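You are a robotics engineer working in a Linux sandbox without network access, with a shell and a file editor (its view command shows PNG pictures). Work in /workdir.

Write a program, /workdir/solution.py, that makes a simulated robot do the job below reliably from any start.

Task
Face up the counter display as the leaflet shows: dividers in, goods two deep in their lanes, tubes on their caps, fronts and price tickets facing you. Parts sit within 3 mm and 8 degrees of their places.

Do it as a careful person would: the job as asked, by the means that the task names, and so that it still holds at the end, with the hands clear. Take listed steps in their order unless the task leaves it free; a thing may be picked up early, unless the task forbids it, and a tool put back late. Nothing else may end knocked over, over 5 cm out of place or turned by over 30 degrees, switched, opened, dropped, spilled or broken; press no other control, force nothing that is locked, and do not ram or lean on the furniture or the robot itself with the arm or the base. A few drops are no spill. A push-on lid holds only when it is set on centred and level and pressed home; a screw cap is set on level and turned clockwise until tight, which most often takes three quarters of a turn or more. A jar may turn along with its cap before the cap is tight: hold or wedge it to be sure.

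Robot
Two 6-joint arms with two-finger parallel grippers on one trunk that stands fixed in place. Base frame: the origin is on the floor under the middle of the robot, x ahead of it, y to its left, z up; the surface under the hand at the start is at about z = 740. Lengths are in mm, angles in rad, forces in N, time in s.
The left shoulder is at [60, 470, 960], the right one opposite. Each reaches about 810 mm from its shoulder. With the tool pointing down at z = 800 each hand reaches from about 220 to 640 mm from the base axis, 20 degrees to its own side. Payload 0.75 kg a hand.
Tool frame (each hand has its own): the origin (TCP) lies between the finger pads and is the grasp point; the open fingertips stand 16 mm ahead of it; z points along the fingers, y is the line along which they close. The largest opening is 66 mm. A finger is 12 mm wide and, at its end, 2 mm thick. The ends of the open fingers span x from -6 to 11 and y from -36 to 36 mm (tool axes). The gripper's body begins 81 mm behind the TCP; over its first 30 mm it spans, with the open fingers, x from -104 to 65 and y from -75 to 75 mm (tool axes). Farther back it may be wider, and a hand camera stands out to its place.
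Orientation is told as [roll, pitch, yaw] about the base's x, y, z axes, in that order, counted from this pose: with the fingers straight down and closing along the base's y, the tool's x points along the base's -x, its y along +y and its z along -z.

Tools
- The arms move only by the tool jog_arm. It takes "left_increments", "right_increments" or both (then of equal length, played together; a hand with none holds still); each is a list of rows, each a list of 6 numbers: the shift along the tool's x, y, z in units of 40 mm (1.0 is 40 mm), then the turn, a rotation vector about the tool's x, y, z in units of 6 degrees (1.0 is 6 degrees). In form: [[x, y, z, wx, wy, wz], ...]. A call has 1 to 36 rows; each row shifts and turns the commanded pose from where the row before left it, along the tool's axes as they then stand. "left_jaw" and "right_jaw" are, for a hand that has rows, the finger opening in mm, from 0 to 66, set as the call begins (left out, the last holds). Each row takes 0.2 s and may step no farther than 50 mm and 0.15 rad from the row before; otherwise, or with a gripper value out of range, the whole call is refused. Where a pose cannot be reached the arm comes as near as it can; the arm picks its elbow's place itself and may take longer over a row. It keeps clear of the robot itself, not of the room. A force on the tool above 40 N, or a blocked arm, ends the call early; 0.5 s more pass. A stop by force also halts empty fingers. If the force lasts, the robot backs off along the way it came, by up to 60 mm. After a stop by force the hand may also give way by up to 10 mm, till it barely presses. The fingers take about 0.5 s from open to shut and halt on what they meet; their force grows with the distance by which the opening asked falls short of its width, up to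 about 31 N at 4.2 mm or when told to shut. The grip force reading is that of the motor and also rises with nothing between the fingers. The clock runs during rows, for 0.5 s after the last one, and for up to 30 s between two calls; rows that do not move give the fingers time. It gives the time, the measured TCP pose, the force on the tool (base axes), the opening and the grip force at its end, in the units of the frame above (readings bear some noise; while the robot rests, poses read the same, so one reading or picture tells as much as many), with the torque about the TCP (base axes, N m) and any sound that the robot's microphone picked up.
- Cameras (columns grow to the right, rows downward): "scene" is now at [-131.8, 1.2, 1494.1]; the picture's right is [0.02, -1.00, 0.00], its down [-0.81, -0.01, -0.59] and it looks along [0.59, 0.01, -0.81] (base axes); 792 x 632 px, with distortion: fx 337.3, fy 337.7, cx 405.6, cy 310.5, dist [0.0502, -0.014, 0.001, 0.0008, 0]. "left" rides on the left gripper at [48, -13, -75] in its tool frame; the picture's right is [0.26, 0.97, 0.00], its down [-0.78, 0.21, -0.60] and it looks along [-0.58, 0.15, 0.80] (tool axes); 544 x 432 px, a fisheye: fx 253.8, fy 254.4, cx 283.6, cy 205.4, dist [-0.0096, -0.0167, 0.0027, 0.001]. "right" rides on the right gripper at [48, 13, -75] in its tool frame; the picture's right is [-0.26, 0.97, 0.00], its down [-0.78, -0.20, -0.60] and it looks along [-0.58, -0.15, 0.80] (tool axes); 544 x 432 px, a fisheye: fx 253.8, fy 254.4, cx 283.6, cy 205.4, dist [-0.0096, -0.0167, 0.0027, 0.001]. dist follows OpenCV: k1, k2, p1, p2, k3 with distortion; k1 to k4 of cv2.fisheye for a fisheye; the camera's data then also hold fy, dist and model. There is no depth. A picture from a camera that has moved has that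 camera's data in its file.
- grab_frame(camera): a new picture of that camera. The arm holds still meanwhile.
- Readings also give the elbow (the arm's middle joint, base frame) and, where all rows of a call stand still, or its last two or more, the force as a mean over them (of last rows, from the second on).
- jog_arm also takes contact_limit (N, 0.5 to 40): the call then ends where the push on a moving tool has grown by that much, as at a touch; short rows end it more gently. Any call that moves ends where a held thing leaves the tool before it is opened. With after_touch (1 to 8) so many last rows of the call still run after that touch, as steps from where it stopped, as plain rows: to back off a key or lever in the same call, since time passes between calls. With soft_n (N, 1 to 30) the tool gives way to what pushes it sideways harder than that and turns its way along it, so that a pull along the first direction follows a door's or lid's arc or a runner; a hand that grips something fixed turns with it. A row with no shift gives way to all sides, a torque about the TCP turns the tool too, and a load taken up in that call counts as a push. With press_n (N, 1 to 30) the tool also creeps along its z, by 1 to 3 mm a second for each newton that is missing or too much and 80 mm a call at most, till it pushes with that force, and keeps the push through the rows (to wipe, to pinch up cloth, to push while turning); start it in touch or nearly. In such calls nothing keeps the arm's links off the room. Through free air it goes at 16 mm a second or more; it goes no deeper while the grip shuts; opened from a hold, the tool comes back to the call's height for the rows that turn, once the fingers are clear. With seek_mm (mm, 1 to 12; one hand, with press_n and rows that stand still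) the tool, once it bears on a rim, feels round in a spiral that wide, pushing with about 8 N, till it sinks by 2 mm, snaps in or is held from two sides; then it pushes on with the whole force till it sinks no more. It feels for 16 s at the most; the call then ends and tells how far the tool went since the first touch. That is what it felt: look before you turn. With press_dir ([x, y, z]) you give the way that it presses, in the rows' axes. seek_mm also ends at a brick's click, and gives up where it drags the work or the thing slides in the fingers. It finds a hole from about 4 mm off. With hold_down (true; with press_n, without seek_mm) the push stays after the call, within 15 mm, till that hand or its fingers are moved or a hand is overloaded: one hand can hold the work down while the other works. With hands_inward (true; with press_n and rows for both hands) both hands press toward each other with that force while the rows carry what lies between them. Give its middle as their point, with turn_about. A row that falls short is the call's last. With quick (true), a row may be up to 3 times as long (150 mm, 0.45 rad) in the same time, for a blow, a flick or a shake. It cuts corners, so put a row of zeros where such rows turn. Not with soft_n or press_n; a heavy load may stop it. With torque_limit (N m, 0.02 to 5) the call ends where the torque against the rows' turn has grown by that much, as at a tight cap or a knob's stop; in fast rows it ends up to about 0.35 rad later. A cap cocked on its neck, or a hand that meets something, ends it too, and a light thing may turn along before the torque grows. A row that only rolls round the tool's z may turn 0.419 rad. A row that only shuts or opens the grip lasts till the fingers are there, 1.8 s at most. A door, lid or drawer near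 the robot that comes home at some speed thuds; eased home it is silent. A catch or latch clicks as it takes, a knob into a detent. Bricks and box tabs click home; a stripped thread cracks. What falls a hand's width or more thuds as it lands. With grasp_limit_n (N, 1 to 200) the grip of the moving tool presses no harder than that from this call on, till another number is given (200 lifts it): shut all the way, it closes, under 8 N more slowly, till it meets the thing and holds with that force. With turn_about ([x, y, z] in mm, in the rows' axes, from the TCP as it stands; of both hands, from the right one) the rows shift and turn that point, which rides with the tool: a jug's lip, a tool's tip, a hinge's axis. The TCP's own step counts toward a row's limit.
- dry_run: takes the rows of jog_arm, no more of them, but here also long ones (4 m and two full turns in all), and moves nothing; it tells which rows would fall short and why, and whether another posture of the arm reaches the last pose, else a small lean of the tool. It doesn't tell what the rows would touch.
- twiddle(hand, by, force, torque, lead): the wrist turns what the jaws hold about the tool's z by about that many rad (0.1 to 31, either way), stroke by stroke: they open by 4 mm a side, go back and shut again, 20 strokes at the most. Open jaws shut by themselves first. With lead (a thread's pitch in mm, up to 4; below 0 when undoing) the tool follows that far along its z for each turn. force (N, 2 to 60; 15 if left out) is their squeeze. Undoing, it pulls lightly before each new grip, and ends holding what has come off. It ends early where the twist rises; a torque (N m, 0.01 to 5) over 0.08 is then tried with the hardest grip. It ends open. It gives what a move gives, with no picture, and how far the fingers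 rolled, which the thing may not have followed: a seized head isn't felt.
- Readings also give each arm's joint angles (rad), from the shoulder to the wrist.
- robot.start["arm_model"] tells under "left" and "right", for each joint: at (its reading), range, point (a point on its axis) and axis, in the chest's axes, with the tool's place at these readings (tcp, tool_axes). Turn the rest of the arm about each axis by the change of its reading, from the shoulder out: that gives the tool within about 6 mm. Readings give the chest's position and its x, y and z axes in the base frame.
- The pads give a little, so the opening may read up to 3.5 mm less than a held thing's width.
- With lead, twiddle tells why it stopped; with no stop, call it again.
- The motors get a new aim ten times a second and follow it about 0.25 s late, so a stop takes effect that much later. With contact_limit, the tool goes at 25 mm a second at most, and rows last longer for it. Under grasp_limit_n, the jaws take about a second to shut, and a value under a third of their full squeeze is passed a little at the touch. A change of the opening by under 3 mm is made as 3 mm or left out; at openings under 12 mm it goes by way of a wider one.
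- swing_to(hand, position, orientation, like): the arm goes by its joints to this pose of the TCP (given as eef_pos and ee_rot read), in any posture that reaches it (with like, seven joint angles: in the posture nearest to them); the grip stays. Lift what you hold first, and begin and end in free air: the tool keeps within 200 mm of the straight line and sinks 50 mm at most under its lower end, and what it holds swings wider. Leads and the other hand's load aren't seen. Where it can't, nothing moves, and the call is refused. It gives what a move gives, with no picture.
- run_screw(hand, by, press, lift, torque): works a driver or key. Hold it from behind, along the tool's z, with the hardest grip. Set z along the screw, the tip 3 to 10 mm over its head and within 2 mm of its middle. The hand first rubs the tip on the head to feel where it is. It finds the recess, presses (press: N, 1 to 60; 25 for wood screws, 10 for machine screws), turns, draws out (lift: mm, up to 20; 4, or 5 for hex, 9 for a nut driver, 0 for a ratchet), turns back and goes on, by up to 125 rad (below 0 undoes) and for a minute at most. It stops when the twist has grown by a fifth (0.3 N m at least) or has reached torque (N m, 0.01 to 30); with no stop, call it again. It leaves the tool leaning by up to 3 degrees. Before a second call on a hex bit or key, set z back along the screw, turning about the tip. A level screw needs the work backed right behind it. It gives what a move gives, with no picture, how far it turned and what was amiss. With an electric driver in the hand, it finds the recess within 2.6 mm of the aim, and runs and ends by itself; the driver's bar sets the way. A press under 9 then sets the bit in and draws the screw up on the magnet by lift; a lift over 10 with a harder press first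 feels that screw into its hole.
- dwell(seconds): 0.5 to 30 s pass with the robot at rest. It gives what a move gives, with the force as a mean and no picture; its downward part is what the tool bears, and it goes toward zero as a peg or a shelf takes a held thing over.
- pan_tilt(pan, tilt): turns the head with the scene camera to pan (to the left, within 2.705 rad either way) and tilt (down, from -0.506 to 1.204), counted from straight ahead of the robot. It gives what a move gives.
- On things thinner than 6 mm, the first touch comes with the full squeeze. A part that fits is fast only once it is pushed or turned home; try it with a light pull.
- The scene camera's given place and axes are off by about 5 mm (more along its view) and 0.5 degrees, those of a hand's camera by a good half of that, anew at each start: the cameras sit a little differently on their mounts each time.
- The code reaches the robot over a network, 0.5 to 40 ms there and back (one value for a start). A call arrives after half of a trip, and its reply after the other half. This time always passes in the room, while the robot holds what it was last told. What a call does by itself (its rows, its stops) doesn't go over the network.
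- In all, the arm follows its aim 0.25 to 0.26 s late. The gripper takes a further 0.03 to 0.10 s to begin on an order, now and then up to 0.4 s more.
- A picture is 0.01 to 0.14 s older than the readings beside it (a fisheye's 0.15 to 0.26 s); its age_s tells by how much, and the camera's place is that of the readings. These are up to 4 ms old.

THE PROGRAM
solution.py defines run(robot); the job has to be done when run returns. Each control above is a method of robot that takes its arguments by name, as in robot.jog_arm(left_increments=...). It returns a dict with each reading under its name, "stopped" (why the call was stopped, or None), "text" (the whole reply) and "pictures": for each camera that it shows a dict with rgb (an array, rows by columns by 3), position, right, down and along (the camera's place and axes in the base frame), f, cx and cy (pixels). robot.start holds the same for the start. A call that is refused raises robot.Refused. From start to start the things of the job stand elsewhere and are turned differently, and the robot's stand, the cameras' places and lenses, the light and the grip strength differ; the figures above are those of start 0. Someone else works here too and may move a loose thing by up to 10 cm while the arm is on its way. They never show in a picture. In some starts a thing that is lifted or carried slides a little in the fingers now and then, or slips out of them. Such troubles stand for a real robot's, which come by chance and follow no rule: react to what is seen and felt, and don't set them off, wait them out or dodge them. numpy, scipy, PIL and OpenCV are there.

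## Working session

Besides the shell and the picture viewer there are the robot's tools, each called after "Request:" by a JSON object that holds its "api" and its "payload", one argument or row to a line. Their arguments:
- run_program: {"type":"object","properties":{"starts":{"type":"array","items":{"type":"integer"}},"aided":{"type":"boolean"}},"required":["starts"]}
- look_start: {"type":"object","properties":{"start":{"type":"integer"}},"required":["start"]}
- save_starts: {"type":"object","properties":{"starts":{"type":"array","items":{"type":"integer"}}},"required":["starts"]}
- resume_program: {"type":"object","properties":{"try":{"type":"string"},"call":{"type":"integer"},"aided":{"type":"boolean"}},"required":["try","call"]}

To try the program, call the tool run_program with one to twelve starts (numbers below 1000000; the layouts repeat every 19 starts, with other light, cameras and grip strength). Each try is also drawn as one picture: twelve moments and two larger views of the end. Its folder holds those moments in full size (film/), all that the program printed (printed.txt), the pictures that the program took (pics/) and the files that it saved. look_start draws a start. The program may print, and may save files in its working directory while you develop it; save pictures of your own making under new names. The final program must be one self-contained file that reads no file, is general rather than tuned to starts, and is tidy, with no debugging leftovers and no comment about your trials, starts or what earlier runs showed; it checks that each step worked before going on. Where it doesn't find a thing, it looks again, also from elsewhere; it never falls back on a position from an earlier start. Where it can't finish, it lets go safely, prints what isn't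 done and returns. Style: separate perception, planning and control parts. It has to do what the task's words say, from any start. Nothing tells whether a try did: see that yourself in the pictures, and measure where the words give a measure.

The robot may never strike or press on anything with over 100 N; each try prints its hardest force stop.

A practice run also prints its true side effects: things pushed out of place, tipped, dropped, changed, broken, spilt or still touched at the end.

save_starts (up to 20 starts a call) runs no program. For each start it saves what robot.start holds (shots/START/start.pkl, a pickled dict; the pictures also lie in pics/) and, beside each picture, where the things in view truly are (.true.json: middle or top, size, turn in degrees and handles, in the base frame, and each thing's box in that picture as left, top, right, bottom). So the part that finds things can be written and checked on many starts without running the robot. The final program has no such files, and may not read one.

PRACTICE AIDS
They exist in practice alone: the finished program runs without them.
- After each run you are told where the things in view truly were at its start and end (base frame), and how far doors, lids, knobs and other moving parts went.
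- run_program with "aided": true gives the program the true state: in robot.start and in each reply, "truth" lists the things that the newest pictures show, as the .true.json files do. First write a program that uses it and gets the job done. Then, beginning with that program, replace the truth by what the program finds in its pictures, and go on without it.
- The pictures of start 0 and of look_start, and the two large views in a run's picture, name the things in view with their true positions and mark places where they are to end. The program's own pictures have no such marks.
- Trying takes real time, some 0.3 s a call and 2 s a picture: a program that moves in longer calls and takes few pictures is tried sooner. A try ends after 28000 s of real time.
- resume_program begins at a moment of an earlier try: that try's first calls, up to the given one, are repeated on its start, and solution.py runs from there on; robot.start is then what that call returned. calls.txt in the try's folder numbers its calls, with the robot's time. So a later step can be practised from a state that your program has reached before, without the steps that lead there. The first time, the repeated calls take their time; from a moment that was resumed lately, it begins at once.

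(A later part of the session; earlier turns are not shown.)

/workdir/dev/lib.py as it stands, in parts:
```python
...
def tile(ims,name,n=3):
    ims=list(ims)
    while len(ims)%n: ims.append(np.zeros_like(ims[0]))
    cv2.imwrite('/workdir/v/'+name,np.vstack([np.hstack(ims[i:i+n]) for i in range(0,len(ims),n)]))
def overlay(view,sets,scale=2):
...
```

View /workdir/runs/030_start81/film.png

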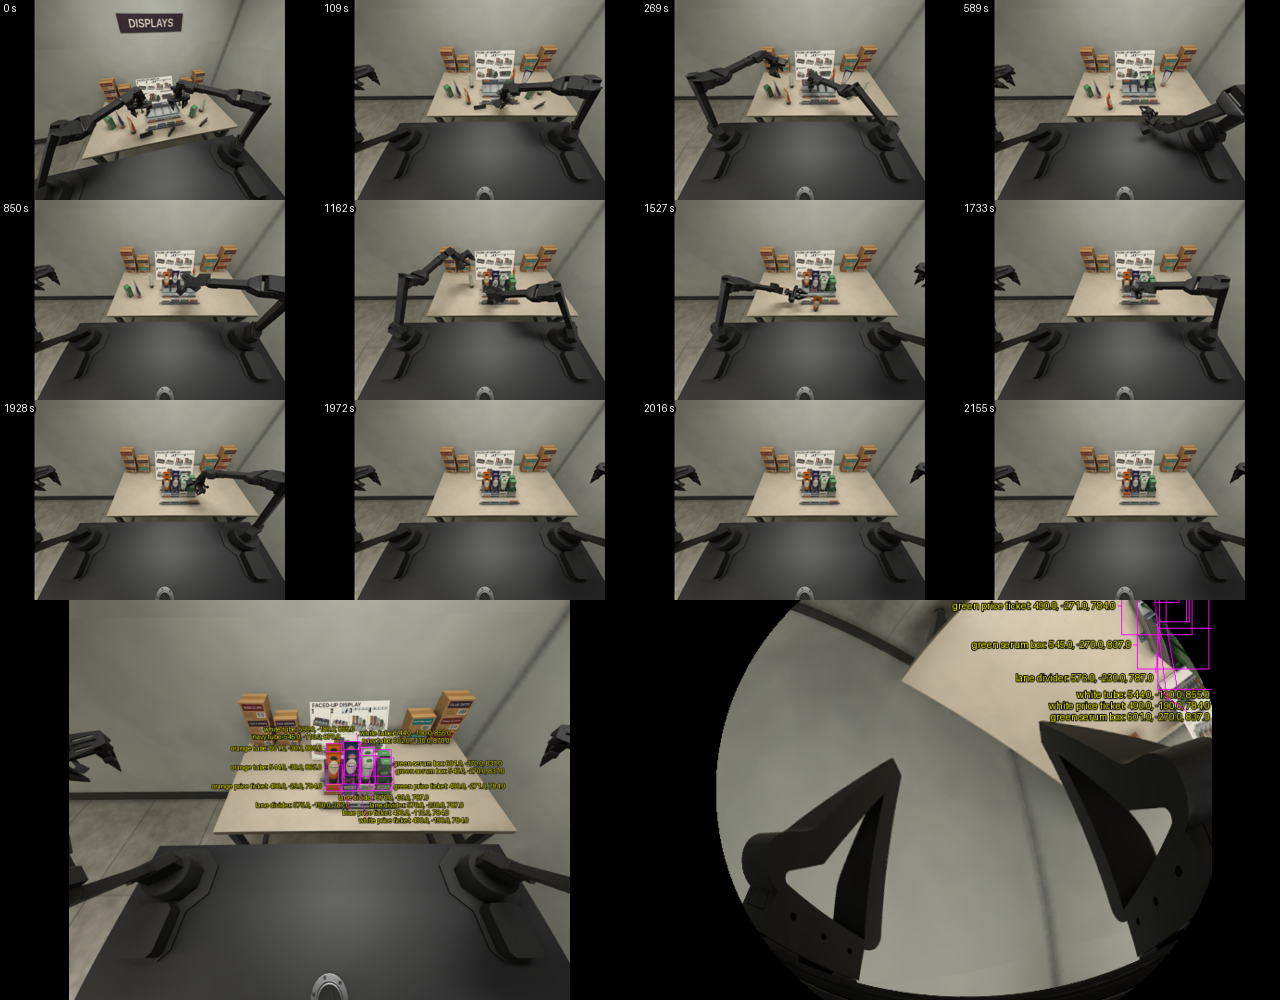

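```bash
cd /workdir; cp solution.py old/solution_030_clean.py; rm -rf old/src_030; cp -r src old/src_030; ls runs/030_start81 runs/030_start81/pics | head -20; ls runs/030_start81/pics | wc -l; head -5 runs/030_start81/calls.txt | cut -c1-250; cat dev/rec.py | head -60; ls dev
```

```text
runs/030_start81:
calls.txt
film
film.png
pics
printed.txt
solution.py

runs/030_start81/pics:
000_left.json
000_left.png
000_right.json
000_right.png
000_scene.json
000_scene.png
008_scene.json
008_scene.png
011_left.json
011_left.png
015_right.json
714
1 0.8 s swing_to
2 6.6 s jog_arm
3 7.3 s swing_to
4 11.6 s jog_arm
5 12.8 s pan_tilt


class Recorder:
    def __init__(self, robot):
        self._r, self.log, self.start, self.Refused = robot, [], robot.start, robot.Refused
        self.notes = []
    def __getattr__(self, name):
        f = getattr(self._r, name)
        def call(**kw):
            e = dict(name=name, kw=kw); self.log.append(e)
            try: e['reply'] = f(**kw)
            except self.Refused as x:
                e['refused'] = str(x); print('REFUSED', name, x); raise
            if e['reply'].get('stopped'): print('STOPPED', len(self.log), name, e['reply']['stopped'])
            r = e['reply']
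            if r.get('pictures'):
                e['reply'] = dict(r, pictures={})
                for c, p in r['pictures'].items():
                    with open('pics.bin', 'ab') as f_: at = f_.tell(); f_.write(np.ascontiguousarray(p['rgb'], np.uint8).tobytes())
                    e['reply']['pictures'][c] = dict(p, rgb=(at, p['rgb'].shape))
            return r
        return call
    def note(self, **kw):
        self.notes.append(dict(call=len(self.log), **kw))
    def save(self):
        import pickle
        pickle.dump(dict(start=self.start, log=self.log, notes=self.notes), open('log.pkl', 'wb'))
np.set_printoptions(precision=2, suppress=True, linewidth=170)
an10.py
an11.py
an12.py
an13.py
an14.py
an15.py
an16.py
an17.py
an18.py
an19.py
an20.py
an21.py
an22.py
an23.py
an24.py
an25.py
an26.py
an27.py
an28.py
an29.py
an3.py
an30.py
an31.py
an32.py
an33.py
an34.py
an35.py
an36.py
an37.py
an38.py
an39.py
an4.py
an5.py
an6.py
an7.py
an8.py
an9.py
ba.py
ba0.py
ba_b.py
ba_d.py
ba_f.py
ba_t.py
bx.sh
chk.py
cmds.py
cs.py
cs2.py
dba.py
e1.py
e10.py
e11.py
e12.py
e2.py
e3.py
e4.py
e5.py
e6.py
e7.py
e8.py
e9.py
e_.py
ed.py
err1.pkl
err1.py
err2.py
fake.py
hop.py
intr.py
lag.py
lag2.py
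lf.py
lib.py
log.pkl
mdl.py
mem.py
plan.npy
plan2.npy
plate.py
post.py
q.py
rec.py
rect_hand.py
rs.py
s1.py
s2.pkl
s2.py
s3.pkl
s3.py
s4.py
spy.py
st1.py
st2.py
st3.py
st4.py
st5.py
st6.py
sup.py
t1.py
t10.pkl
t10.py
t11.py
t11_0.pkl
t11_1.pkl
t12.py
t13.py
t14.py
t15.py
t2.py
t3.py
t4.py
t5.py
t6.py
t7.py
t8.py
t9.py
tickets.py
topple.py
truth.py
tubes.pkl
unwrap.py
xlib.py
```

```bash
cd /workdir; awk '$2>1440' runs/030_start81/calls.txt | awk '{printf "%s:%s:%s ", $1,$2,substr($4,1,4)}' | cut -c1-6000; echo; ls runs/030_start81/pics | grep png | awk -F_ '$1>640' | tr '\n' ' '; cat dev/cs.py dev/cs2.py | head -60
```

```text
635:1445.5:jog_ 636:1447.0:jog_ 637:1447.0:grab 638:1447.2:grab 639:1451.6:jog_ 640:1451.6:grab 641:1455.6:jog_ 642:1457.1:jog_ 643:1458.8:jog_ 644:1461.1:jog_ 645:1464.1:jog_ 646:1468.1:jog_ 647:1471.9:jog_ 648:1474.6:jog_ 649:1477.6:jog_ 650:1481.7:jog_ 651:1485.5:jog_ 652:1485.5:grab 653:1487.1:grab 654:1491.2:jog_ 655:1491.2:grab 656:1491.9:grab 657:1494.6:jog_ 658:1496.7:jog_ 659:1498.2:jog_ 660:1501.0:jog_ 661:1501.0:grab 662:1502.8:grab 663:1507.0:jog_ 664:1507.0:grab 665:1508.5:grab 666:1511.8:jog_ 667:1517.2:jog_ 668:1522.8:jog_ 669:1526.7:jog_ 670:1526.8:grab 671:1527.0:grab 672:1530.8:jog_ 673:1530.8:grab 674:1534.2:jog_ 675:1535.8:jog_ 676:1538.1:jog_ 677:1541.0:jog_ 678:1544.4:jog_ 679:1547.9:jog_ 680:1551.2:jog_ 681:1557.5:jog_ 682:1559.0:jog_ 683:1559.0:grab 684:1559.8:grab 685:1565.0:jog_ 686:1565.0:grab 687:1566.2:grab 688:1569.4:jog_ 689:1570.9:jog_ 690:1572.4:jog_ 691:1573.9:jog_ 692:1574.0:grab 693:1575.0:grab 694:1578.3:jog_ 695:1580.8:jog_ 696:1582.4:jog_ 697:1582.4:grab 698:1583.5:grab 699:1586.1:jog_ 700:1587.6:jog_ 701:1589.2:jog_ 702:1590.7:jog_ 703:1590.7:grab 704:1591.8:grab 705:1595.3:jog_ 706:1596.9:jog_ 707:1599.6:jog_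 708:1599.6:grab 709:1600.7:grab 710:1604.6:jog_ 711:1604.6:grab 712:1605.7:grab 713:1612.7:jog_ 714:1616.2:jog_ 715:1616.2:grab 716:1624.2:jog_ 717:1624.2:grab 718:1633.1:jog_ 719:1640.9:jog_ 720:1646.3:jog_ 721:1646.3:grab 722:1646.5:grab 723:1650.6:jog_ 724:1650.6:grab 725:1653.8:jog_ 726:1655.3:jog_ 727:1656.9:jog_ 728:1659.2:jog_ 729:1662.1:jog_ 730:1664.5:jog_ 731:1672.6:jog_ 732:1677.3:jog_ 733:1678.8:jog_ 734:1678.9:grab 735:1679.7:grab 736:1684.2:jog_ 737:1684.2:grab 738:1685.9:grab 739:1689.0:jog_ 740:1690.5:jog_ 741:1692.0:jog_ 742:1692.0:grab 743:1692.9:grab 744:1695.9:jog_ 745:1697.9:jog_ 746:1697.9:grab 747:1698.7:grab 748:1701.2:jog_ 749:1706.4:jog_ 750:1707.9:jog_ 751:1707.9:grab 752:1708.9:grab 753:1712.5:jog_ 754:1712.5:grab 755:1713.4:grab 756:1717.0:jog_ 757:1717.0:grab 758:1718.0:grab 759:1728.7:jog_ 760:1733.4:jog_ 761:1741.2:jog_ 762:1742.7:jog_ 763:1742.7:grab 764:1742.9:grab 765:1747.3:jog_ 766:1747.3:grab 767:1750.4:jog_ 768:1752.0:jog_ 769:1753.5:jog_ 770:1755.8:jog_ 771:1758.7:jog_ 772:1761.0:jog_ 773:1763.7:jog_ 774:1768.5:jog_ 775:1773.0:jog_ 776:1773.0:grab 777:1774.0:grab 778:1778.5:jog_ 779:1778.6:grab 780:1779.4:grab 781:1782.5:jog_ 782:1784.1:jog_ 783:1784.1:grab 784:1784.8:grab 785:1788.2:jog_ 786:1790.1:jog_ 787:1790.2:grab 788:1791.1:grab 789:1794.0:jog_ 790:1797.8:jog_ 791:1799.3:jog_ 792:1800.8:jog_ 793:1802.3:jog_ 794:1802.4:grab 795:1803.3:grab 796:1807.3:jog_ 797:1807.3:grab 798:1808.8:grab 799:1813.0:jog_ 800:1813.0:grab 801:1814.7:grab 802:1822.2:jog_ 803:1826.4:jog_ 804:1829.5:jog_ 805:1831.0:jog_ 806:1831.1:grab 807:1831.3:grab 808:1835.5:jog_ 809:1835.5:grab 810:1839.0:jog_ 811:1840.6:jog_ 812:1842.9:jog_ 813:1845.8:jog_ 814:1848.3:jog_ 815:1850.8:jog_ 816:1855.7:jog_ 817:1861.1:jog_ 818:1861.1:grab 819:1862.3:grab 820:1868.0:jog_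 821:1868.0:grab 822:1868.9:grab 823:1873.2:jog_ 824:1874.7:jog_ 825:1874.7:grab 826:1875.7:grab 827:1880.2:jog_ 828:1882.2:jog_ 829:1882.2:grab 830:1883.1:grab 831:1886.9:jog_ 832:1890.1:jog_ 833:1891.6:jog_ 834:1891.6:grab 835:1892.7:grab 836:1897.6:jog_ 837:1897.7:grab 838:1898.9:grab 839:1903.7:jog_ 840:1903.7:grab 841:1906.2:grab 842:1914.2:jog_ 843:1918.8:jog_ 844:1926.1:jog_ 845:1927.7:jog_ 846:1927.7:grab 847:1928.0:grab 848:1932.8:jog_ 849:1938.6:jog_ 850:1938.6:grab 851:1942.8:jog_ 852:1944.5:jog_ 853:1944.5:grab 854:1950.6:jog_ 855:1950.7:grab 856:1955.1:jog_ 857:1955.1:grab 858:1961.4:jog_ 859:1961.4:grab 860:1966.0:jog_ 861:1966.0:grab 862:1972.3:jog_ 863:1972.3:grab 864:1976.7:jog_ 865:1976.7:grab 866:1982.9:jog_ 867:1982.9:grab 868:1987.8:jog_ 869:1987.8:grab 870:1995.2:jog_ 871:1995.2:grab 872:1999.6:jog_ 873:1999.6:grab 874:2005.3:jog_ 875:2005.3:grab 876:2009.7:jog_ 877:2009.7:grab 878:2016.4:jog_ 879:2016.5:grab 880:2020.8:jog_ 881:2020.8:grab 882:2026.9:jog_ 883:2026.9:grab 884:2031.2:jog_ 885:2031.2:grab 886:2037.0:jog_ 887:2037.1:grab 888:2041.9:jog_ 889:2041.9:grab 890:2046.8:jog_ 891:2051.5:jog_ 892:2051.6:grab 893:2051.8:grab 894:2055.1:jog_ 895:2055.1:grab 896:2057.9:jog_ 897:2059.4:jog_ 898:2061.0:jog_ 899:2063.3:jog_ 900:2066.2:jog_ 901:2070.5:jog_ 902:2076.0:jog_ 903:2083.4:jog_ 904:2083.4:grab 905:2084.1:grab 906:2089.2:jog_ 907:2089.2:grab 908:2090.4:grab 909:2093.6:jog_ 910:2095.1:jog_ 911:2095.1:grab 912:2096.3:grab 913:2099.4:jog_ 914:2101.3:jog_ 915:2101.3:grab 916:2102.6:grab 917:2104.9:jog_ 918:2110.1:jog_ 919:2111.6:jog_ 920:2111.6:grab 921:2112.3:grab 922:2116.8:jog_ 923:2116.8:grab 924:2118.1:grab 925:2122.5:jog_ 926:2122.5:grab 927:2123.7:grab 928:2128.9:jog_ 929:2134.1:jog_ 930:2138.4:jog_ 931:2140.1:jog_ 932:2140.2:grab 933:2146.5:jog_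 934:2146.5:grab 935:2154.8:jog_ 

651_right.png 652_left.png 654_right.png 655_left.png 664_right.png 665_left.png 673_right.png 674_left.png 678_right.png 679_left.png 681_right.png 682_left.png 688_scene.png 689_right.png 691_right.png 703_right.png 704_left.png 706_right.png 707_left.png 712_right.png 713_left.png 715_right.png 716_left.png 722_scene.png 723_left.png 725_left.png 735_left.png 736_right.png 738_left.png 739_right.png 744_left.png 745_right.png 749_left.png 750_right.png 755_left.png 756_right.png 760_left.png 761_right.png 763_left.png 764_right.png 768_right.png 770_right.png 774_scene.png 775_right.png 777_right.png 787_right.png 788_left.png 790_right.png 791_left.png 795_right.png 796_left.png 799_right.png 800_left.png 804_right.png 805_left.png 807_right.png 808_left.png 810_right.png 811_left.png 817_scene.png 818_right.png 820_right.png 830_right.png 831_left.png 833_right.png 834_left.png 837_right.png 838_left.png 841_right.png 842_left.png 848_right.png 849_left.png 851_right.png 852_left.png 854_right.png 855_left.png 860_scene.png 861_right.png 863_right.png 872_right.png 873_left.png 875_right.png 876_left.png 879_right.png 880_left.png 883_right.png 884_left.png 888_right.png 889_left.png 891_right.png 892_left.png 894_right.png 895_left.png 901_scene.png 902_right.png 905_scene.png 908_right.png 910_scene.png 912_right.png 914_scene.png 916_right.png 918_scene.png 920_right.png 922_scene.png 924_right.png 926_scene.png 928_right.png 930_scene.png 932_right.png 934_scene.png 936_right.png 938_scene.png 940_right.png 942_scene.png 944_right.png 947_scene.png 948_right.png 950_right.png 959_right.png 960_left.png 962_right.png 963_left.png 966_right.png 967_left.png 970_right.png 971_left.png 975_right.png 976_left.png 978_right.png 979_left.png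 981_right.png 982_left.png 987_right.png 989_right.png exec(open('lib.py').read())
def tints(c):
    o=c@OPPONENT.T; return np.concatenate([np.log(o[...,:1]+20),o[...,1:]/(o[...,:1]+30)],-1)
D={}
for s in range(0,10):
    L,F=frames(s); sc=Scene(); fill_from_truth(sc,F[0][1]['truth'],np.random.default_rng(0),0); sc.backdrop=[]
    H={h:HandSense(h,sc.belief) for h in SIDES}
    for h in H: H[h].find_mount(L['start']['pictures'][h],read_pose(L['start'],h))
    H['scene']=HeadSense(F[0][1]['pictures']['scene'],sc.belief); N=[None]+L['notes']
    for (c,r),n in zip(F,N):
        v=View(r['pictures'][c])
        if n: H[c].motors=n['motors']; H[c].update()
        seen=sc.observe(H[c],v,reach=3000 if c=='scene' else 430)
        if not seen or np.median(list(seen.values()))<.6: print(s,c,'weak',np.round(list(seen.values()),2)); continue
        B=sc.bodies()+[H[c].body]; px=v.grid(3).reshape(-1,2); px=px[v.shows(px)]; d,col,own=render(v,B,px); got=v.sample(px)
        for i,b in enumerate(B):
            if not (own==i).any() or isinstance(b,Thing) and seen.get(b,0)<.6: continue
            name=b.kind.name if isinstance(b,Thing) else 'display' if b is sc.display else 'table' if b is sc.table else 'hand'
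            e=tints(col[own==i]); g=tints(got[own==i]); key=np.round(col[own==i]/col[own==i].sum(1,keepdims=True),2)
            for k in np.unique(key,axis=0):
                m=(key==k).all(1)
                if m.sum()>8: D.setdefault((name,tuple(k),c=='scene'),[]).append(np.r_[m.sum(),np.median(e[m],0),np.median(g[m]-e[m],0),1.48*np.median(np.abs(g[m]-e[m]-np.median(g[m]-e[m],0)),0)])
for k in sorted(D):
    a=np.array(D[k])
    if len(a)>5 and 'ticket' not in k[0]: print('%-16s %s n%3d px%5d'%(k[0],'S' if k[2] else 'H',len(a),a[:,0].mean()),'exp',a[:,1:4].mean(0),'bias',np.median(a[:,4:7],0),'between',a[:,4:7].std(0),'within',a[:,7:].mean(0))
exec(open('lib.py').read())
D={}
for s in range(0,10):
    L,F=frames(s); sc=Scene(); fill_from_truth(sc,F[0][1]['truth'],np.random.default_rng(0),0); sc.backdrop=[]
    H={h:HandSense(h,sc.belief) for h in SIDES}
    for h in H: H[h].find_mount(L['start']['pictures'][h],read_pose(L['start'],h))
    H['scene']=HeadSense(F[0][1]['pictures']['scene'],sc.belief); N=[None]+L['notes']
    for (c,r),n in zip(F,N):
        v=View(r['pictures'][c])
        if n: H[c].motors=n['motors']; H[c].update()
        seen=sc.observe(H[c],v,reach=3000 if c=='scene' else 430)
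        if not seen or np.median(list(seen.values()))<.62 or c=='scene': continue
        B=sc.bodies()+[H[c].body]; px=v.grid(2).reshape(-1,2); px=px[v.shows(px)]; d,col,own=render(v,B,px); got=v.sample(px); rays=v.rays(px)
        for i,b in enumerate(B):
            if not (own==i).any() or isinstance(b,Thing) and seen.get(b,0)<.6: continue
            name=b.kind.name if isinstance(b,Thing) else 'display' if b is sc.display else 'table' if b is sc.table else 'hand'
            R=b.pose[:3,:3]; _,paint,nor=b.shape.cast((v.pose[:3,3]-b.pose[:3,3])@R,rays[own==i]@R); up=nor@R[2]; light=.6+.4*np.clip(up,-.5,1); key=np.c_[np.round(paint),up>.7]
            for k in np.unique(key,axis=0):
                m=(key==k).all(1)
                if m.sum()>15: D.setdefault((name,tuple(k.astype(int).tolist())),[]).append(np.median(got[own==i][m]/light[m,None],0))
for k in sorted(D):
    a=np.array(D[k])
    if len(a)>3: print('%-20s %-22s n%3d'%(k[0],k[1],len(a)),np.round(np.median(a,0)),np.round(a.std(0)))
```

```bash
cd /workdir; cat src/h_rig.py; cat src/b_things.py
```

```text
# ======================================================================
# Control: travelling and looking
# ======================================================================

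PARK = np.array([-0.6, -0.6, 1.9, 0.0, 1.5, 0.0])
HEAD_POSES = ((0.0, 0.9), (0.25, 0.8), (-0.25, 0.8), (0.0, 1.05))
SEARCH_POINTS = ((290, 120), (290, -120), (110, 300), (110, -300), (-60, 150), (-60, -150), (330, 350), (330, -350),
                 (20, 480), (20, -480), (160, 0))


class Rig:
    """Both arms and all cameras: takes the arms through free air and keeps the scene up to date."""

    def __init__(self, robot):
        self.robot, self.rng = robot, np.random.default_rng(0)
        self.scene = Scene()
        self.finder, self.planner = Finder(self.scene), Planner(self.scene, self.rng)
        self.arms = {sense.name: Arm(robot, sense) for sense in self.scene.hands}
        self.head = None
        self.search_points = itertools.cycle(SEARCH_POINTS)
        for hand, arm in self.arms.items():
            arm.sense.find_mount(robot.start["pictures"][hand], arm.reading)

    def other(self, arm):
        return next(other for other in self.arms.values() if other is not arm)

    def mover(self, arm, but=()):
        held = [thing for thing in self.scene.things if thing.carrier is arm.sense.body]
        load = (held[0].kind.cloud, held[0].local) if held else ()
        return Mover(arm.model, self.scene.bodies(but=[*held, *but]) + self.other(arm).sense.bodies(), arm.gap, *load)

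    def route(self, arm, goal):
        """A free way to a posture; it passes above all things if both its ends are that high."""
        mover = self.mover(arm)
        high = replace(mover, bodies=mover.bodies + [Body(ANY_THING, self.scene.table.pose)])
        for option in ([high] if high.clearance(np.array([arm.q, goal])).min() > 15 else []) + [mover]:
            route = option.route(arm.q, goal, self.rng)
            if route is not None:
                return route
        raise Trouble(f"the {arm.hand} arm finds no free way")

    def go(self, arm, q):
        """Travel to a posture, with the other arm out of the way."""
        self.park(self.other(arm))
        self.travel(arm, q)

    def post_watcher(self, arm, thing, visit):
        """Send the other hand to where it can watch a visit; gives its sense, or None if there is no such place."""
        other = self.other(arm)
        q = self.planner.lookout(other.sense, arm.sense, thing, visit)
        if q is not None:
            with suppress(Trouble):
                self.travel(other, q)
                other.open()
                return other.sense
            self.park(other)
        return None

    def park(self, *arms):
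        for arm in arms or self.arms.values():
            if np.abs(arm.q - PARK).max() > 0.15:
                self.travel(arm, PARK)

    def travel(self, arm, q):
        for _ in range(3):
            with suppress(FellShort):
                return arm.travel(self.route(arm, q))
        raise Trouble(f"the {arm.hand} arm does not get there")

    def withdraw(self, arm):
        """Draw a hand back or up from among the things, along the roomiest straight line."""
        back = -arm.pose[:3, 2]
        tools = [shifted(arm.pose, length * unit(way)) for length in (90, 45) for way in (back, 2 * back + UP, back + 2 * UP, UP)]
        tool = self.mover(arm).roomiest(arm.q, tools)
        if tool is not None:
            with suppress(Trouble):
                arm.slide(tool)

    def picture(self, camera):
        return View(self.robot.grab_frame(camera=camera)["pictures"][camera])

    def look(self, sense, **options):
        """Learn from a new picture; gives for each body that should show how well it does."""
        arms = [body for hand in self.scene.hands if hand is not sense for body in hand.bodies()]
        return self.finder.look(sense, self.picture(sense.name), arms, **options)

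    def inspect(self, point, distance=280.0, azimuth=None, suspect=None):
        """Look at a point from above all things, with the hand that gets there most easily."""
        for arm in sorted(self.arms.values(), key=lambda arm: np.linalg.norm(arm.pose[:2, 3] - point[:2])):
            q = self.planner.vantage(arm.sense, point, distance, azimuth)
            if q is not None:
                with suppress(Trouble):
                    self.go(arm, q)
                    arm.open()
                    return self.look(arm.sense, suspect=suspect, thorough=True)
        return {}

    def survey(self):
        """Find the display, let each hand learn its errors there, and take stock of the table."""
        self.park()
        for pan, tilt in HEAD_POSES:
            self.robot.pan_tilt(pan=pan, tilt=tilt)
            view = self.picture("scene")
            self.head = HeadSense(view, self.scene.belief)
            if self.finder.find_display(self.head, view):
                break
        else:
            raise Trouble("the display is not to be seen")
        for arm in self.arms.values():
            q = self.planner.vantage(arm.sense, transform(self.scene.display.pose, (100, 0, 30)), 330)
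            if q is not None:
                self.go(arm, q)
                self.look(arm.sense)
        self.finder.look(self.head, view, thorough=True)
        self.head.learns = False

    def find_all(self):
        """Look from one place after another until every thing is found, and which way it faces is clear."""
        for _ in range(len(STOCK) * LOOKS_AROUND):
            unsure = [thing for thing in self.scene.things if thing.place is None and not is_sure(thing)
                      and thing.looks < LOOKS_AROUND + (thing.missing or is_doubtful(thing)) * len(SEARCH_POINTS)]
            if not unsure:
                break
            thing = min(unsure, key=lambda thing: (
                thing.missing, min(np.linalg.norm(thing.centre - arm.pose[:3, 3]) for arm in self.arms.values())))
            count, thing.looks = thing.looks, thing.looks + 1
            if count < LOOKS_AROUND and not thing.missing:
                self.inspect(thing.centre, 280, yaw_of(thing.pose) + np.pi * count if 0 < count < 3 else None, thing)
            elif count == 0:
                self.park()
                self.look(self.head, thorough=True)
            elif count < LOOKS_AROUND and thing.pose[2, 3] > 0:
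                self.inspect(thing.centre, 330, (count - 2) * 1.2)
            else:
                self.inspect(transform(self.scene.display.pose, (*next(self.search_points), 60)), 330)


# ======================================================================
# Models: the display and the things that go into it
# ======================================================================
# The display's frame lies on the table under the middle of the ticket rack, x toward the back.
# A thing's frame lies in the middle of its foot, and its front faces -x.

DECK_Z, GROOVE_Z, SLOT_Z = 30.0, 20.0, 18.0
RACK_TOP, RACK_Z = 16.0, 4.0
TICKET_PINCH_Z = 40.0
YAWS = np.arange(24) * 15 * DEG
SLOT_X, GROOVE_X, FRONT_ROW_X, BACK_ROW_X = 81.5, 168.0, 136.8, 193.7
LANE_Y = (120.0, 40.0, -40.0, -120.0)
GROOVE_Y = (80.0, 0.0, -80.0)
RACK_Y = (127.5, 42.5, -42.5, -127.5)
TABLE_X, TABLE_Y = (-128.0, 620.0), (-650.0, 650.0)


def slotted(xs, half_width, zs, colour, slot_xs, slot_ys, half_length):
    """A plate with a row of slots through it."""
    cuts = sorted([-half_width, half_width] + [y + s * half_length for y in slot_ys for s in (-1, 1)])
    return ([block(ends, (-half_width, half_width), zs, colour) for ends in zip(xs, slot_xs)]
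            + [block(slot_xs, ys, zs, colour) for ys in zip(cuts[::2], cuts[1::2])])


def display_shape():
    deck, wall, rack, width = (190, 193, 198), (143, 146, 150), (132, 136, 140), (-165.8, 165.8)
    solids = slotted((106.5, 227.8), 165.8, (0, 29.7), deck, (111.0, 224.0), GROOVE_Y, 9.25)
    solids += slotted((72.2, 106.5), 165.8, (0, 29.7), deck, (77.9, 85.1), LANE_Y, 36.3)
    solids += slotted((-13.9, 13.9), 170.4, (0, 15.9), rack, (-4.5, 4.5), RACK_Y, 37.3)
    solids += [block((109, 226), (-100, 100), (0, 19.6), (157, 161, 167)),
               block((76, 88), (-160, 160), (0, SLOT_Z), (140, 142, 150), False),
               block((-12.2, 12.2), (-192.7, 192.7), (0, 1.5), rack)]
    walls = [block((227.8, 232.7), width, (0, 99.0), wall), block((105.5, 108.25), width, (29.7, 44.9), (188, 203, 213))]
    walls += [block((108.25, 227.8), (162.3 * side, 165.8 * side), (29.7, 74.2), wall) for side in (-1, 1)]
    for y, ink in zip(LANE_Y, [(286, 172, 124), (120, 138, 202), (295, 300, 300), (135, 183, 148)]):
        solids += [block((227.5, 227.8), (y - 37, y + 37), (74.4, 94.5), ink),
                   block((72.0, 72.2), (y - 37, y + 37), (4.8, 24.8), 0.85 * np.array(ink))]
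    hull = [block((72.2, 232.7), width, (0, DECK_Z)), block((-14, 14), (-171, 171), (0, RACK_TOP)),
            block((-13, 13), (-194, 194), (0, 3)), block((165, 191), (-190, 190), (0, 3))]
    return Shape(solids + walls, hull + walls)


DISPLAY = display_shape()
TABLE = Shape([block(TABLE_X, TABLE_Y, (-1, 0), TABLE_COLOUR, False)], [block(TABLE_X, TABLE_Y, (-60, 0))])
CARTONS = Shape([block((462, 620), (side * 255, side * 610), (0, 290), (235, 185, 135), False) for side in (-1, 1)], motley=True)
LEAFLET = Shape([Solid([(x + dx, y, z) for x, z in ((-94, 0), (52, 265)) for dx in (0, 2) for y in (-210, 210)], (300, 300, 297))],
                [Solid([(x, y, z) for x, z in ((-98, 0), (98, 0), (45, 268), (60, 268)) for y in (-213, 213)])], motley=True)


def sunk_depth(point):
    """How deep a point of the display's frame lies under the top of the deck or the rack."""
    depth = DISPLAY.hull.cast(point + 40 * UP, -UP[None])[0][0]
    return 40 - depth if depth < 38 else 0.0


def rectangle(half_width, low, high):
    return np.array([(-half_width, low), (half_width, low), (half_width, high), (-half_width, high)], float)


def ellipse(half_width, low, high, count=32):
    angle = np.arange(count) * 2 * np.pi / count
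    return np.c_[half_width * np.cos(angle), (low + high) / 2 + (high - low) / 2 * np.sin(angle)]


def lotus(half_width, low, high):
    half = np.array([(0, 0.04), (0.4, 0), (0.7, 0.08), (0.9, 0.27), (1, 0.52), (0.68, 0.55), (0.62, 0.86), (0.24, 0.78)])
    return np.vstack([half, [(0, 1)], half[:0:-1] * [-1, 1]]) * [half_width, high - low] + [0, low]


def painter(colour, front, back):
    """A colour function from a ground colour and each face's prints, as (outline in y and z, ink)."""
    sheets = np.full((2, 840, 320, 3), colour, np.float32)
    for sheet, prints in zip(sheets, (front, back)):
        for outline, ink in prints:
            cv2.fillPoly(sheet, [np.rint((outline + [40, 0]) * 4).astype(np.int32)], tuple(map(float, ink)))

    def paint(points):
        column, row = np.clip(np.rint((points[:, 1:] + [40, 0]) * 4), 0, [319, 839]).astype(int).T
        return sheets[(points[:, 0] > 0).astype(int), row, column]
    return paint


def printed_line(outline, depth):
    """A closed outline in y and z laid on the surface x = depth(y, z)."""
    ends = zip(outline, np.roll(outline, -1, 0))
    flat = np.vstack([np.linspace(a, b, 2 + int(np.linalg.norm(b - a) / 6))[:-1] for a, b in ends] + [outline[:1]])
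    return np.c_[np.broadcast_to(depth(*flat.T), len(flat)), flat]


def tube_section(z, width, height):
    """Half the width and half the thickness of a tube at a height."""
    rise = np.clip((z - 24) / (height - 31), 0, 1)
    return 22 + (width / 2 - 22) * rise ** 1.08, 22 - 21 * rise ** 1.85


def tube_shape(width, height, colour, cap, accent, label):
    def rings(levels, count):
        angle = np.arange(count) * 2 * np.pi / count
        wide, thick = tube_section(np.array(levels)[:, None], width, height)
        return np.stack(np.broadcast_arrays(thick * np.cos(angle), wide * np.sin(angle), np.c_[levels]), -1).reshape(-1, 3)

    def depth(y, z):
        wide, thick = tube_section(z, width, height)
        return thick * np.sqrt(np.maximum(1 - (y / wide) ** 2, 0))

    def up(*parts):
        return 24 + (height - 24) * np.array(parts)

    band = (rectangle(40, 0, *up(0.098)), accent)
    oval, leaf = ellipse(0.345 * width, *up(0.276, 0.746)), lotus(0.106 * (height - 24), *up(0.752, 0.885))
    panel, code = rectangle(width / 3, *up(0.115, 0.905)), rectangle(14, *up(0.15, 0.25))
    rim, name, text = ellipse(0.345 * width + 0.6, *up(0.272, 0.75)), rectangle(18, *up(0.49, 0.56)), rectangle(17, *up(0.29, 0.88))
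    paint = painter(colour, [band, (rim, accent), (oval, label), (name, 0.72 * np.array(label)), (leaf, accent)],
                    [band, (panel, label), (text, 0.92 * np.array(label)), (code, (205, 200, 190))])
    crimp = corners((-1.2, 1.2), (-width / 2, width / 2), (height - 7, height))
    solids = [Solid(np.vstack([rings([0.0], 24) * [0.97, 0.97, 1], rings([2.0, 24.0], 24)]), cap),
              Solid(rings(np.linspace(24, height - 7, 8), 24), paint),
              Solid(np.vstack([crimp, corners((-1.2, 1.2), (-20, 20), (height - 40,))]), colour)]
    hull = Solid(np.vstack([rings(np.r_[0, up(0.2, 0.5, 0.75)], 12) * [1.04, 1.01, 1], crimp]))
    marks = [printed_line(outline, lambda y, z: -depth(y, z)) for outline in (oval, leaf)]
    marks += [printed_line(outline, depth) for outline in (panel, code)]
    return Shape(solids, [hull], marks)


def box_shape():
    leaf, code = lotus(18.5, 68, 93), rectangle(18, 14, 35)
    paint = painter((122, 169, 120), [(leaf, (210, 233, 186))], [(code, (203, 205, 186))])
    marks = [printed_line(leaf, lambda y, z: -22), printed_line(code, lambda y, z: 22)]
    return Shape([block((-22, 22), (-25, 25), (0, 135), paint)], marks=marks)


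def divider_shape():
    blade = [(end * (43.5 + 11.5 * np.cos(a)), y, 43.5 + 11.5 * np.sin(a))
             for end in (1, -1) for a in np.linspace(0, np.pi / 2, 5) for y in (-1.9, 1.9)]
    colour = (85, 83, 80)
    return Shape([block((-55, 55), (-7.9, 7.9), (0, 10), colour),
                  Solid(np.vstack([blade, corners((-55, 55), (-1.9, 1.9), (4,))]), colour)])


def ticket_shape(colour):
    """The screen stands out against a coloured frame; on a white ticket only the price and the code do."""
    screen, price, code = rectangle(29, 16, 44), rectangle(13, 27, 35.5) + (5.8, 0), rectangle(5.7, 25.5, 37.5) - (20.7, 0)
    prints = [(screen, (200, 198, 182))] if np.ptp(colour) > 30 else [(outline, (170, 168, 155)) for outline in (price, code)]
    return Shape([block((-2.5, 2.5), (-35, 35), (0, 52), painter(colour, prints, []))],
                 marks=[printed_line(outline, lambda y, z: -2.5) for outline, _ in prints])


@dataclass
class Grasp:
    """A tool pose in a thing's frame, with the finger gap around the thing and on it.

    A grasp that steers may be begun at an angle: closing the fingers turns the thing into line.
    """
    pose: np.ndarray
    gap: float
    width: float
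    cost: float
    steers: bool = False


def grasps_at(point, azimuths, tilts, gap, width, cost=0.0, steers=False):
    """Grasps with the fingers closing level; the tool leans toward an azimuth, camera uppermost."""
    return [Grasp(pose(turn_z(a * DEG) @ turn_y(-t * DEG) @ turn_x(np.pi), point), gap, width,
                  cost + (t < 0) * 0.4 + abs(wrap(a, 90)) / 60, steers)
            for a in azimuths for t in tilts]


def drawn_back(distance, grasps):
    """The same grasps, so much nearer to the fingertips."""
    return [replace(g, pose=g.pose @ pose(None, (0, 0, -distance))) for g in grasps]


def tube_grasps(width, height):
    wide, thick = tube_section(92, width, height)
    body = [g for a in range(0, 360, 15) for g in grasps_at(
        (0, 0, 92), (a,), (56, 62, 68, 75, 82), WIDE_OPEN, 2 * np.hypot(wide * np.cos(a * DEG), thick * np.sin(a * DEG)))]
    return (body + drawn_back(8, grasps_at((0, 0, 76), (0, 180), (62, 74, 86), WIDE_OPEN, 51, 1.5))
            + grasps_at((0, 0, height + 1), (90, -90), (-25, -12, 0, 12, 25), 28, 6, 0.5, True)
            + drawn_back(7, grasps_at((0, 0, height - 9.5), (90, -90), (38, 50, 62, 74, 86), 28, 6, 1.3, True)))


def box_grasps():
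    tilts = (-25, -12, 0, 12, 25, 38, 50, 62, 74, 86)
    return [g for z, some, cost in ((116, tilts, 0), (80, tilts[-3:], 1.5)) for g in
            grasps_at((0, 0, z), (0, 180), some, WIDE_OPEN, 50, cost) + grasps_at((0, 0, z), (90, -90), some, 62, 44, cost + 0.2)]


def cross_grasps(height, azimuths, width):
    """Grasps across goods that lie on the table, leaning along them either way, with the camera on either side."""
    grasps = drawn_back(8, grasps_at((0, 0, height), azimuths, range(42, 150, 17), WIDE_OPEN, width, ((height - 70) / 25) ** 2))
    return [replace(g, pose=g.pose @ pose(turn_z(roll)), cost=g.cost + g.pose[2, 2] ** 2) for g in grasps for roll in (0, np.pi)]


def divider_grasps():
    return [g for x in (0, -20, 20, -38, 38) for g in grasps_at((x, 0, 47), (0, 180), (-20, 0, 15, 30, 42, 54), 28, 3.8, (x / 30) ** 2)]


def ticket_grasps():
    """Grasps of the top edge with just the fingertips."""
    return drawn_back(16, [g for y in (0, -18, 18) for tilt in range(-48, 49, 12)
                           for g in grasps_at((0, y, TICKET_PINCH_Z), (90, -90), (tilt,), 20, 5, abs(y) / 30 + (tilt / 40) ** 2)])


@dataclass(eq=False)
class Kind:
    """A sort of thing: its looks, how to take it, its mass in kg and the turn after which it looks the same.

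    sides are the rotations in which it comes to lie when it falls over, and cross_grasps how it is taken then.
    """
    name: str
    shape: Shape
    grasps: list
    mass: float
    sides: tuple = ()
    cross_grasps: list = None
    period: float = 2 * np.pi
    round: bool = False

    @cached_property
    def fallen(self):
        return replace(self, grasps=self.cross_grasps)

    @cached_property
    def twins(self):
        """The ways round that only its prints tell apart: two, and for a plain block two more on its head."""
        signs = [(1, 1, 1), (-1, -1, 1), (1, -1, -1), (-1, 1, -1)][:4 if len(self.shape.solids) == 1 else 2]
        return np.array([pose(np.diag(sign), self.shape.centre - sign * self.shape.centre) for sign in signs])

    @cached_property
    def stances(self):
        """Trial poses on a spot, by twin and yaw: first upright, then lying on each of its sides."""
        rests = [pose(side, -np.r_[(side @ self.shape.centre)[:2], (self.shape.points @ side[2]).min()]) for side in self.sides]
        turns = pose(turn_z(YAWS))
        return [turns[:12] @ self.twins[:2, None]] + [turns[:48 // len(self.twins)] @ rest @ self.twins[:, None] for rest in rests]

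    @cached_property
    def cloud(self):
        return Cloud(np.vstack([solid.surface(7) for solid in self.shape.hull.solids]))

    @cached_property
    def tools(self):
        return np.array([grasp.pose for grasp in self.grasps])


def tube(name, width, height, mass, *colours):
    body = Body(tube_shape(width, height, *colours), pose())
    across = [g for z, rolls in ((15, (-10, 0, 10)), (45, (-10, 0, 10)), (70, (-10, 0, 10)), (92, (0,)))
              for g in cross_grasps(z, np.add.outer((0, 180), rolls).flat, 2 * tube_section(z, width, height)[0])]
    grasps, across = ([g for g in some if min(hand_cloud(hand, g.gap).clearance(g.pose[None], [body], 5)[0] for hand in SIDES) > 3]
                      for some in (tube_grasps(width, height), across))
    return Kind(f"{name} tube", body.shape, grasps, mass, (turn_y(94.5 * DEG),), across, round=True)


def box(name, mass):
    across = [g for z in (30, 67, 110) for g in cross_grasps(z, (0, 180), 50) + cross_grasps(z, (90, -90), 44)]
    return Kind(name, box_shape(), box_grasps(), mass, (turn_y(90 * DEG), turn_x(90 * DEG)), across)


DIVIDER = Kind("lane divider", divider_shape(), divider_grasps(), 0.03, period=np.pi)
GOODS = (tube("orange", 67, 190, 0.1, (276, 150, 78), (105, 115, 93), (105, 125, 98), (284, 264, 228)),
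         tube("navy", 70, 200, 0.1, (88, 95, 130), (195, 143, 120), (235, 175, 155), (269, 260, 250)),
         tube("white", 66, 170, 0.1, (282, 282, 266), (123, 100, 78), (140, 180, 120), (246, 262, 229)),
         box("green serum box", 0.1))
TICKETS = tuple(Kind(f"{name} price ticket", ticket_shape(colour), ticket_grasps(), 0.02) for name, colour in
                [("orange", (245, 150, 100)), ("blue", (88, 102, 165)), ("white", (225, 223, 212)), ("green", (110, 158, 120))])
STOCK = TICKETS + 2 * (GOODS[0], GOODS[1], GOODS[3]) + 3 * (DIVIDER,) + 2 * (GOODS[2],)


@dataclass(eq=False)
class Place:
    """Where a kind of thing belongs, in which step, from how high it is lowered there and how deep it sinks.

    It is lowered by setback behind its place, which keeps the front row off the display's lip.
    """
    name: str
    kind: Kind
    local: np.ndarray
    step: int
    lift: float
    depth: float = 0.0
    setback: float = 0.0


PLACES = ([Place(f"groove {n}", DIVIDER, standing(GROOVE_X, y, GROOVE_Z), 1, 38, DECK_Z - GROOVE_Z) for n, y in enumerate(GROOVE_Y, 1)]
          + [Place(f"{row} of lane {n}", kind, standing(x, y, DECK_Z), step, 56, 0, setback)
             for row, x, step, setback in (("back", BACK_ROW_X, 2, 0), ("front", FRONT_ROW_X, 3, 3))
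             for n, (kind, y) in enumerate(zip(GOODS, LANE_Y), 1)]
          + [Place(f"slot {n}", kind, standing(SLOT_X, y, SLOT_Z), 4, 30, DECK_Z - SLOT_Z) for n, (kind, y) in enumerate(zip(TICKETS, LANE_Y), 1)])


@dataclass(eq=False)
class Thing(Body):
    """One of the things of the job; place is set once it has been put there.

    A missing thing keeps the pose at which it was last seen. votes is the pictures' evidence for each trial yaw of
    its stance, and facing that for each of its twins; confirmed tells that a hand's camera has seen it well where
    it is now, and was_seen that one ever has; looks counts the pictures taken to make sure of it.
    """
    kind: Kind = None
    place: Place = None
    missing: bool = False
    votes: np.ndarray = None
    facing: np.ndarray = None
    confirmed: bool = False
    was_seen: bool = False
    looks: int = 0

    @property
    def stance(self):
        """The trial poses of the way in which it stands or lies."""
        return max(self.kind.stances, key=lambda ways: abs(ways[0, 0, 2, :3] @ self.pose[2, :3]))

    @property
    def spot(self):
        """The point of the ground under its middle."""
        return np.r_[self.centre[:2], transform(self.pose, self.shape.points)[:, 2].min()]

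    def turn_from(self, other):
        """By what angle it is turned from another pose, whichever way round."""
        return np.linalg.norm(turn_vector((inverse(other) @ self.pose @ self.kind.twins)[:, :3, :3]), axis=1).min()

    @property
    def has_fallen(self):
        return self.is_loose and tilt_of(self.pose) > 1

    @property
    def is_loose(self):
        """Whether it stands on the bare table, where anyone may move it."""
        return self.place is None and self.carrier is None and not self.missing and self.kind not in TICKETS
```

```bash
cd /workdir; cat > dev/mont.py <<'EOF'
import sys,cv2,numpy as np,glob
run,out,cols=sys.argv[1],sys.argv[2],int(sys.argv[3])
ims=[]
for a in sys.argv[4:]:
    crop=None
    if ':' in a: a,c=a.split(':'); crop=list(map(int,c.split(',')))
    f=glob.glob(f'/workdir/runs/{run}/pics/{int(a):03d}_*.png')[0]; im=cv2.imread(f)
    if crop: im=im[crop[1]:crop[3],crop[0]:crop[2]]
    s=min(544/im.shape[1],432/im.shape[0]); im=cv2.resize(im,None,fx=s,fy=s,interpolation=cv2.INTER_CUBIC)
    b=np.zeros((432,544,3),np.uint8); b[:im.shape[0],:im.shape[1]]=im[:432,:544]
    cv2.putText(b,f.split('/')[-1][:-4],(5,20),0,0.7,(0,255,255),2); ims.append(b)
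while len(ims)%cols: ims.append(np.zeros_like(ims[0]))
cv2.imwrite('/workdir/v/'+out+'.png',np.vstack([np.hstack(ims[i:i+cols]) for i in range(0,len(ims),cols)]))
EOF
python dev/mont.py 030_start81 m1 3 860:330,200,520,350 901:330,200,520,350 902 905:330,200,520,350 908 910:330,200,520,350 912 916 944
```

```text
(no output)
```

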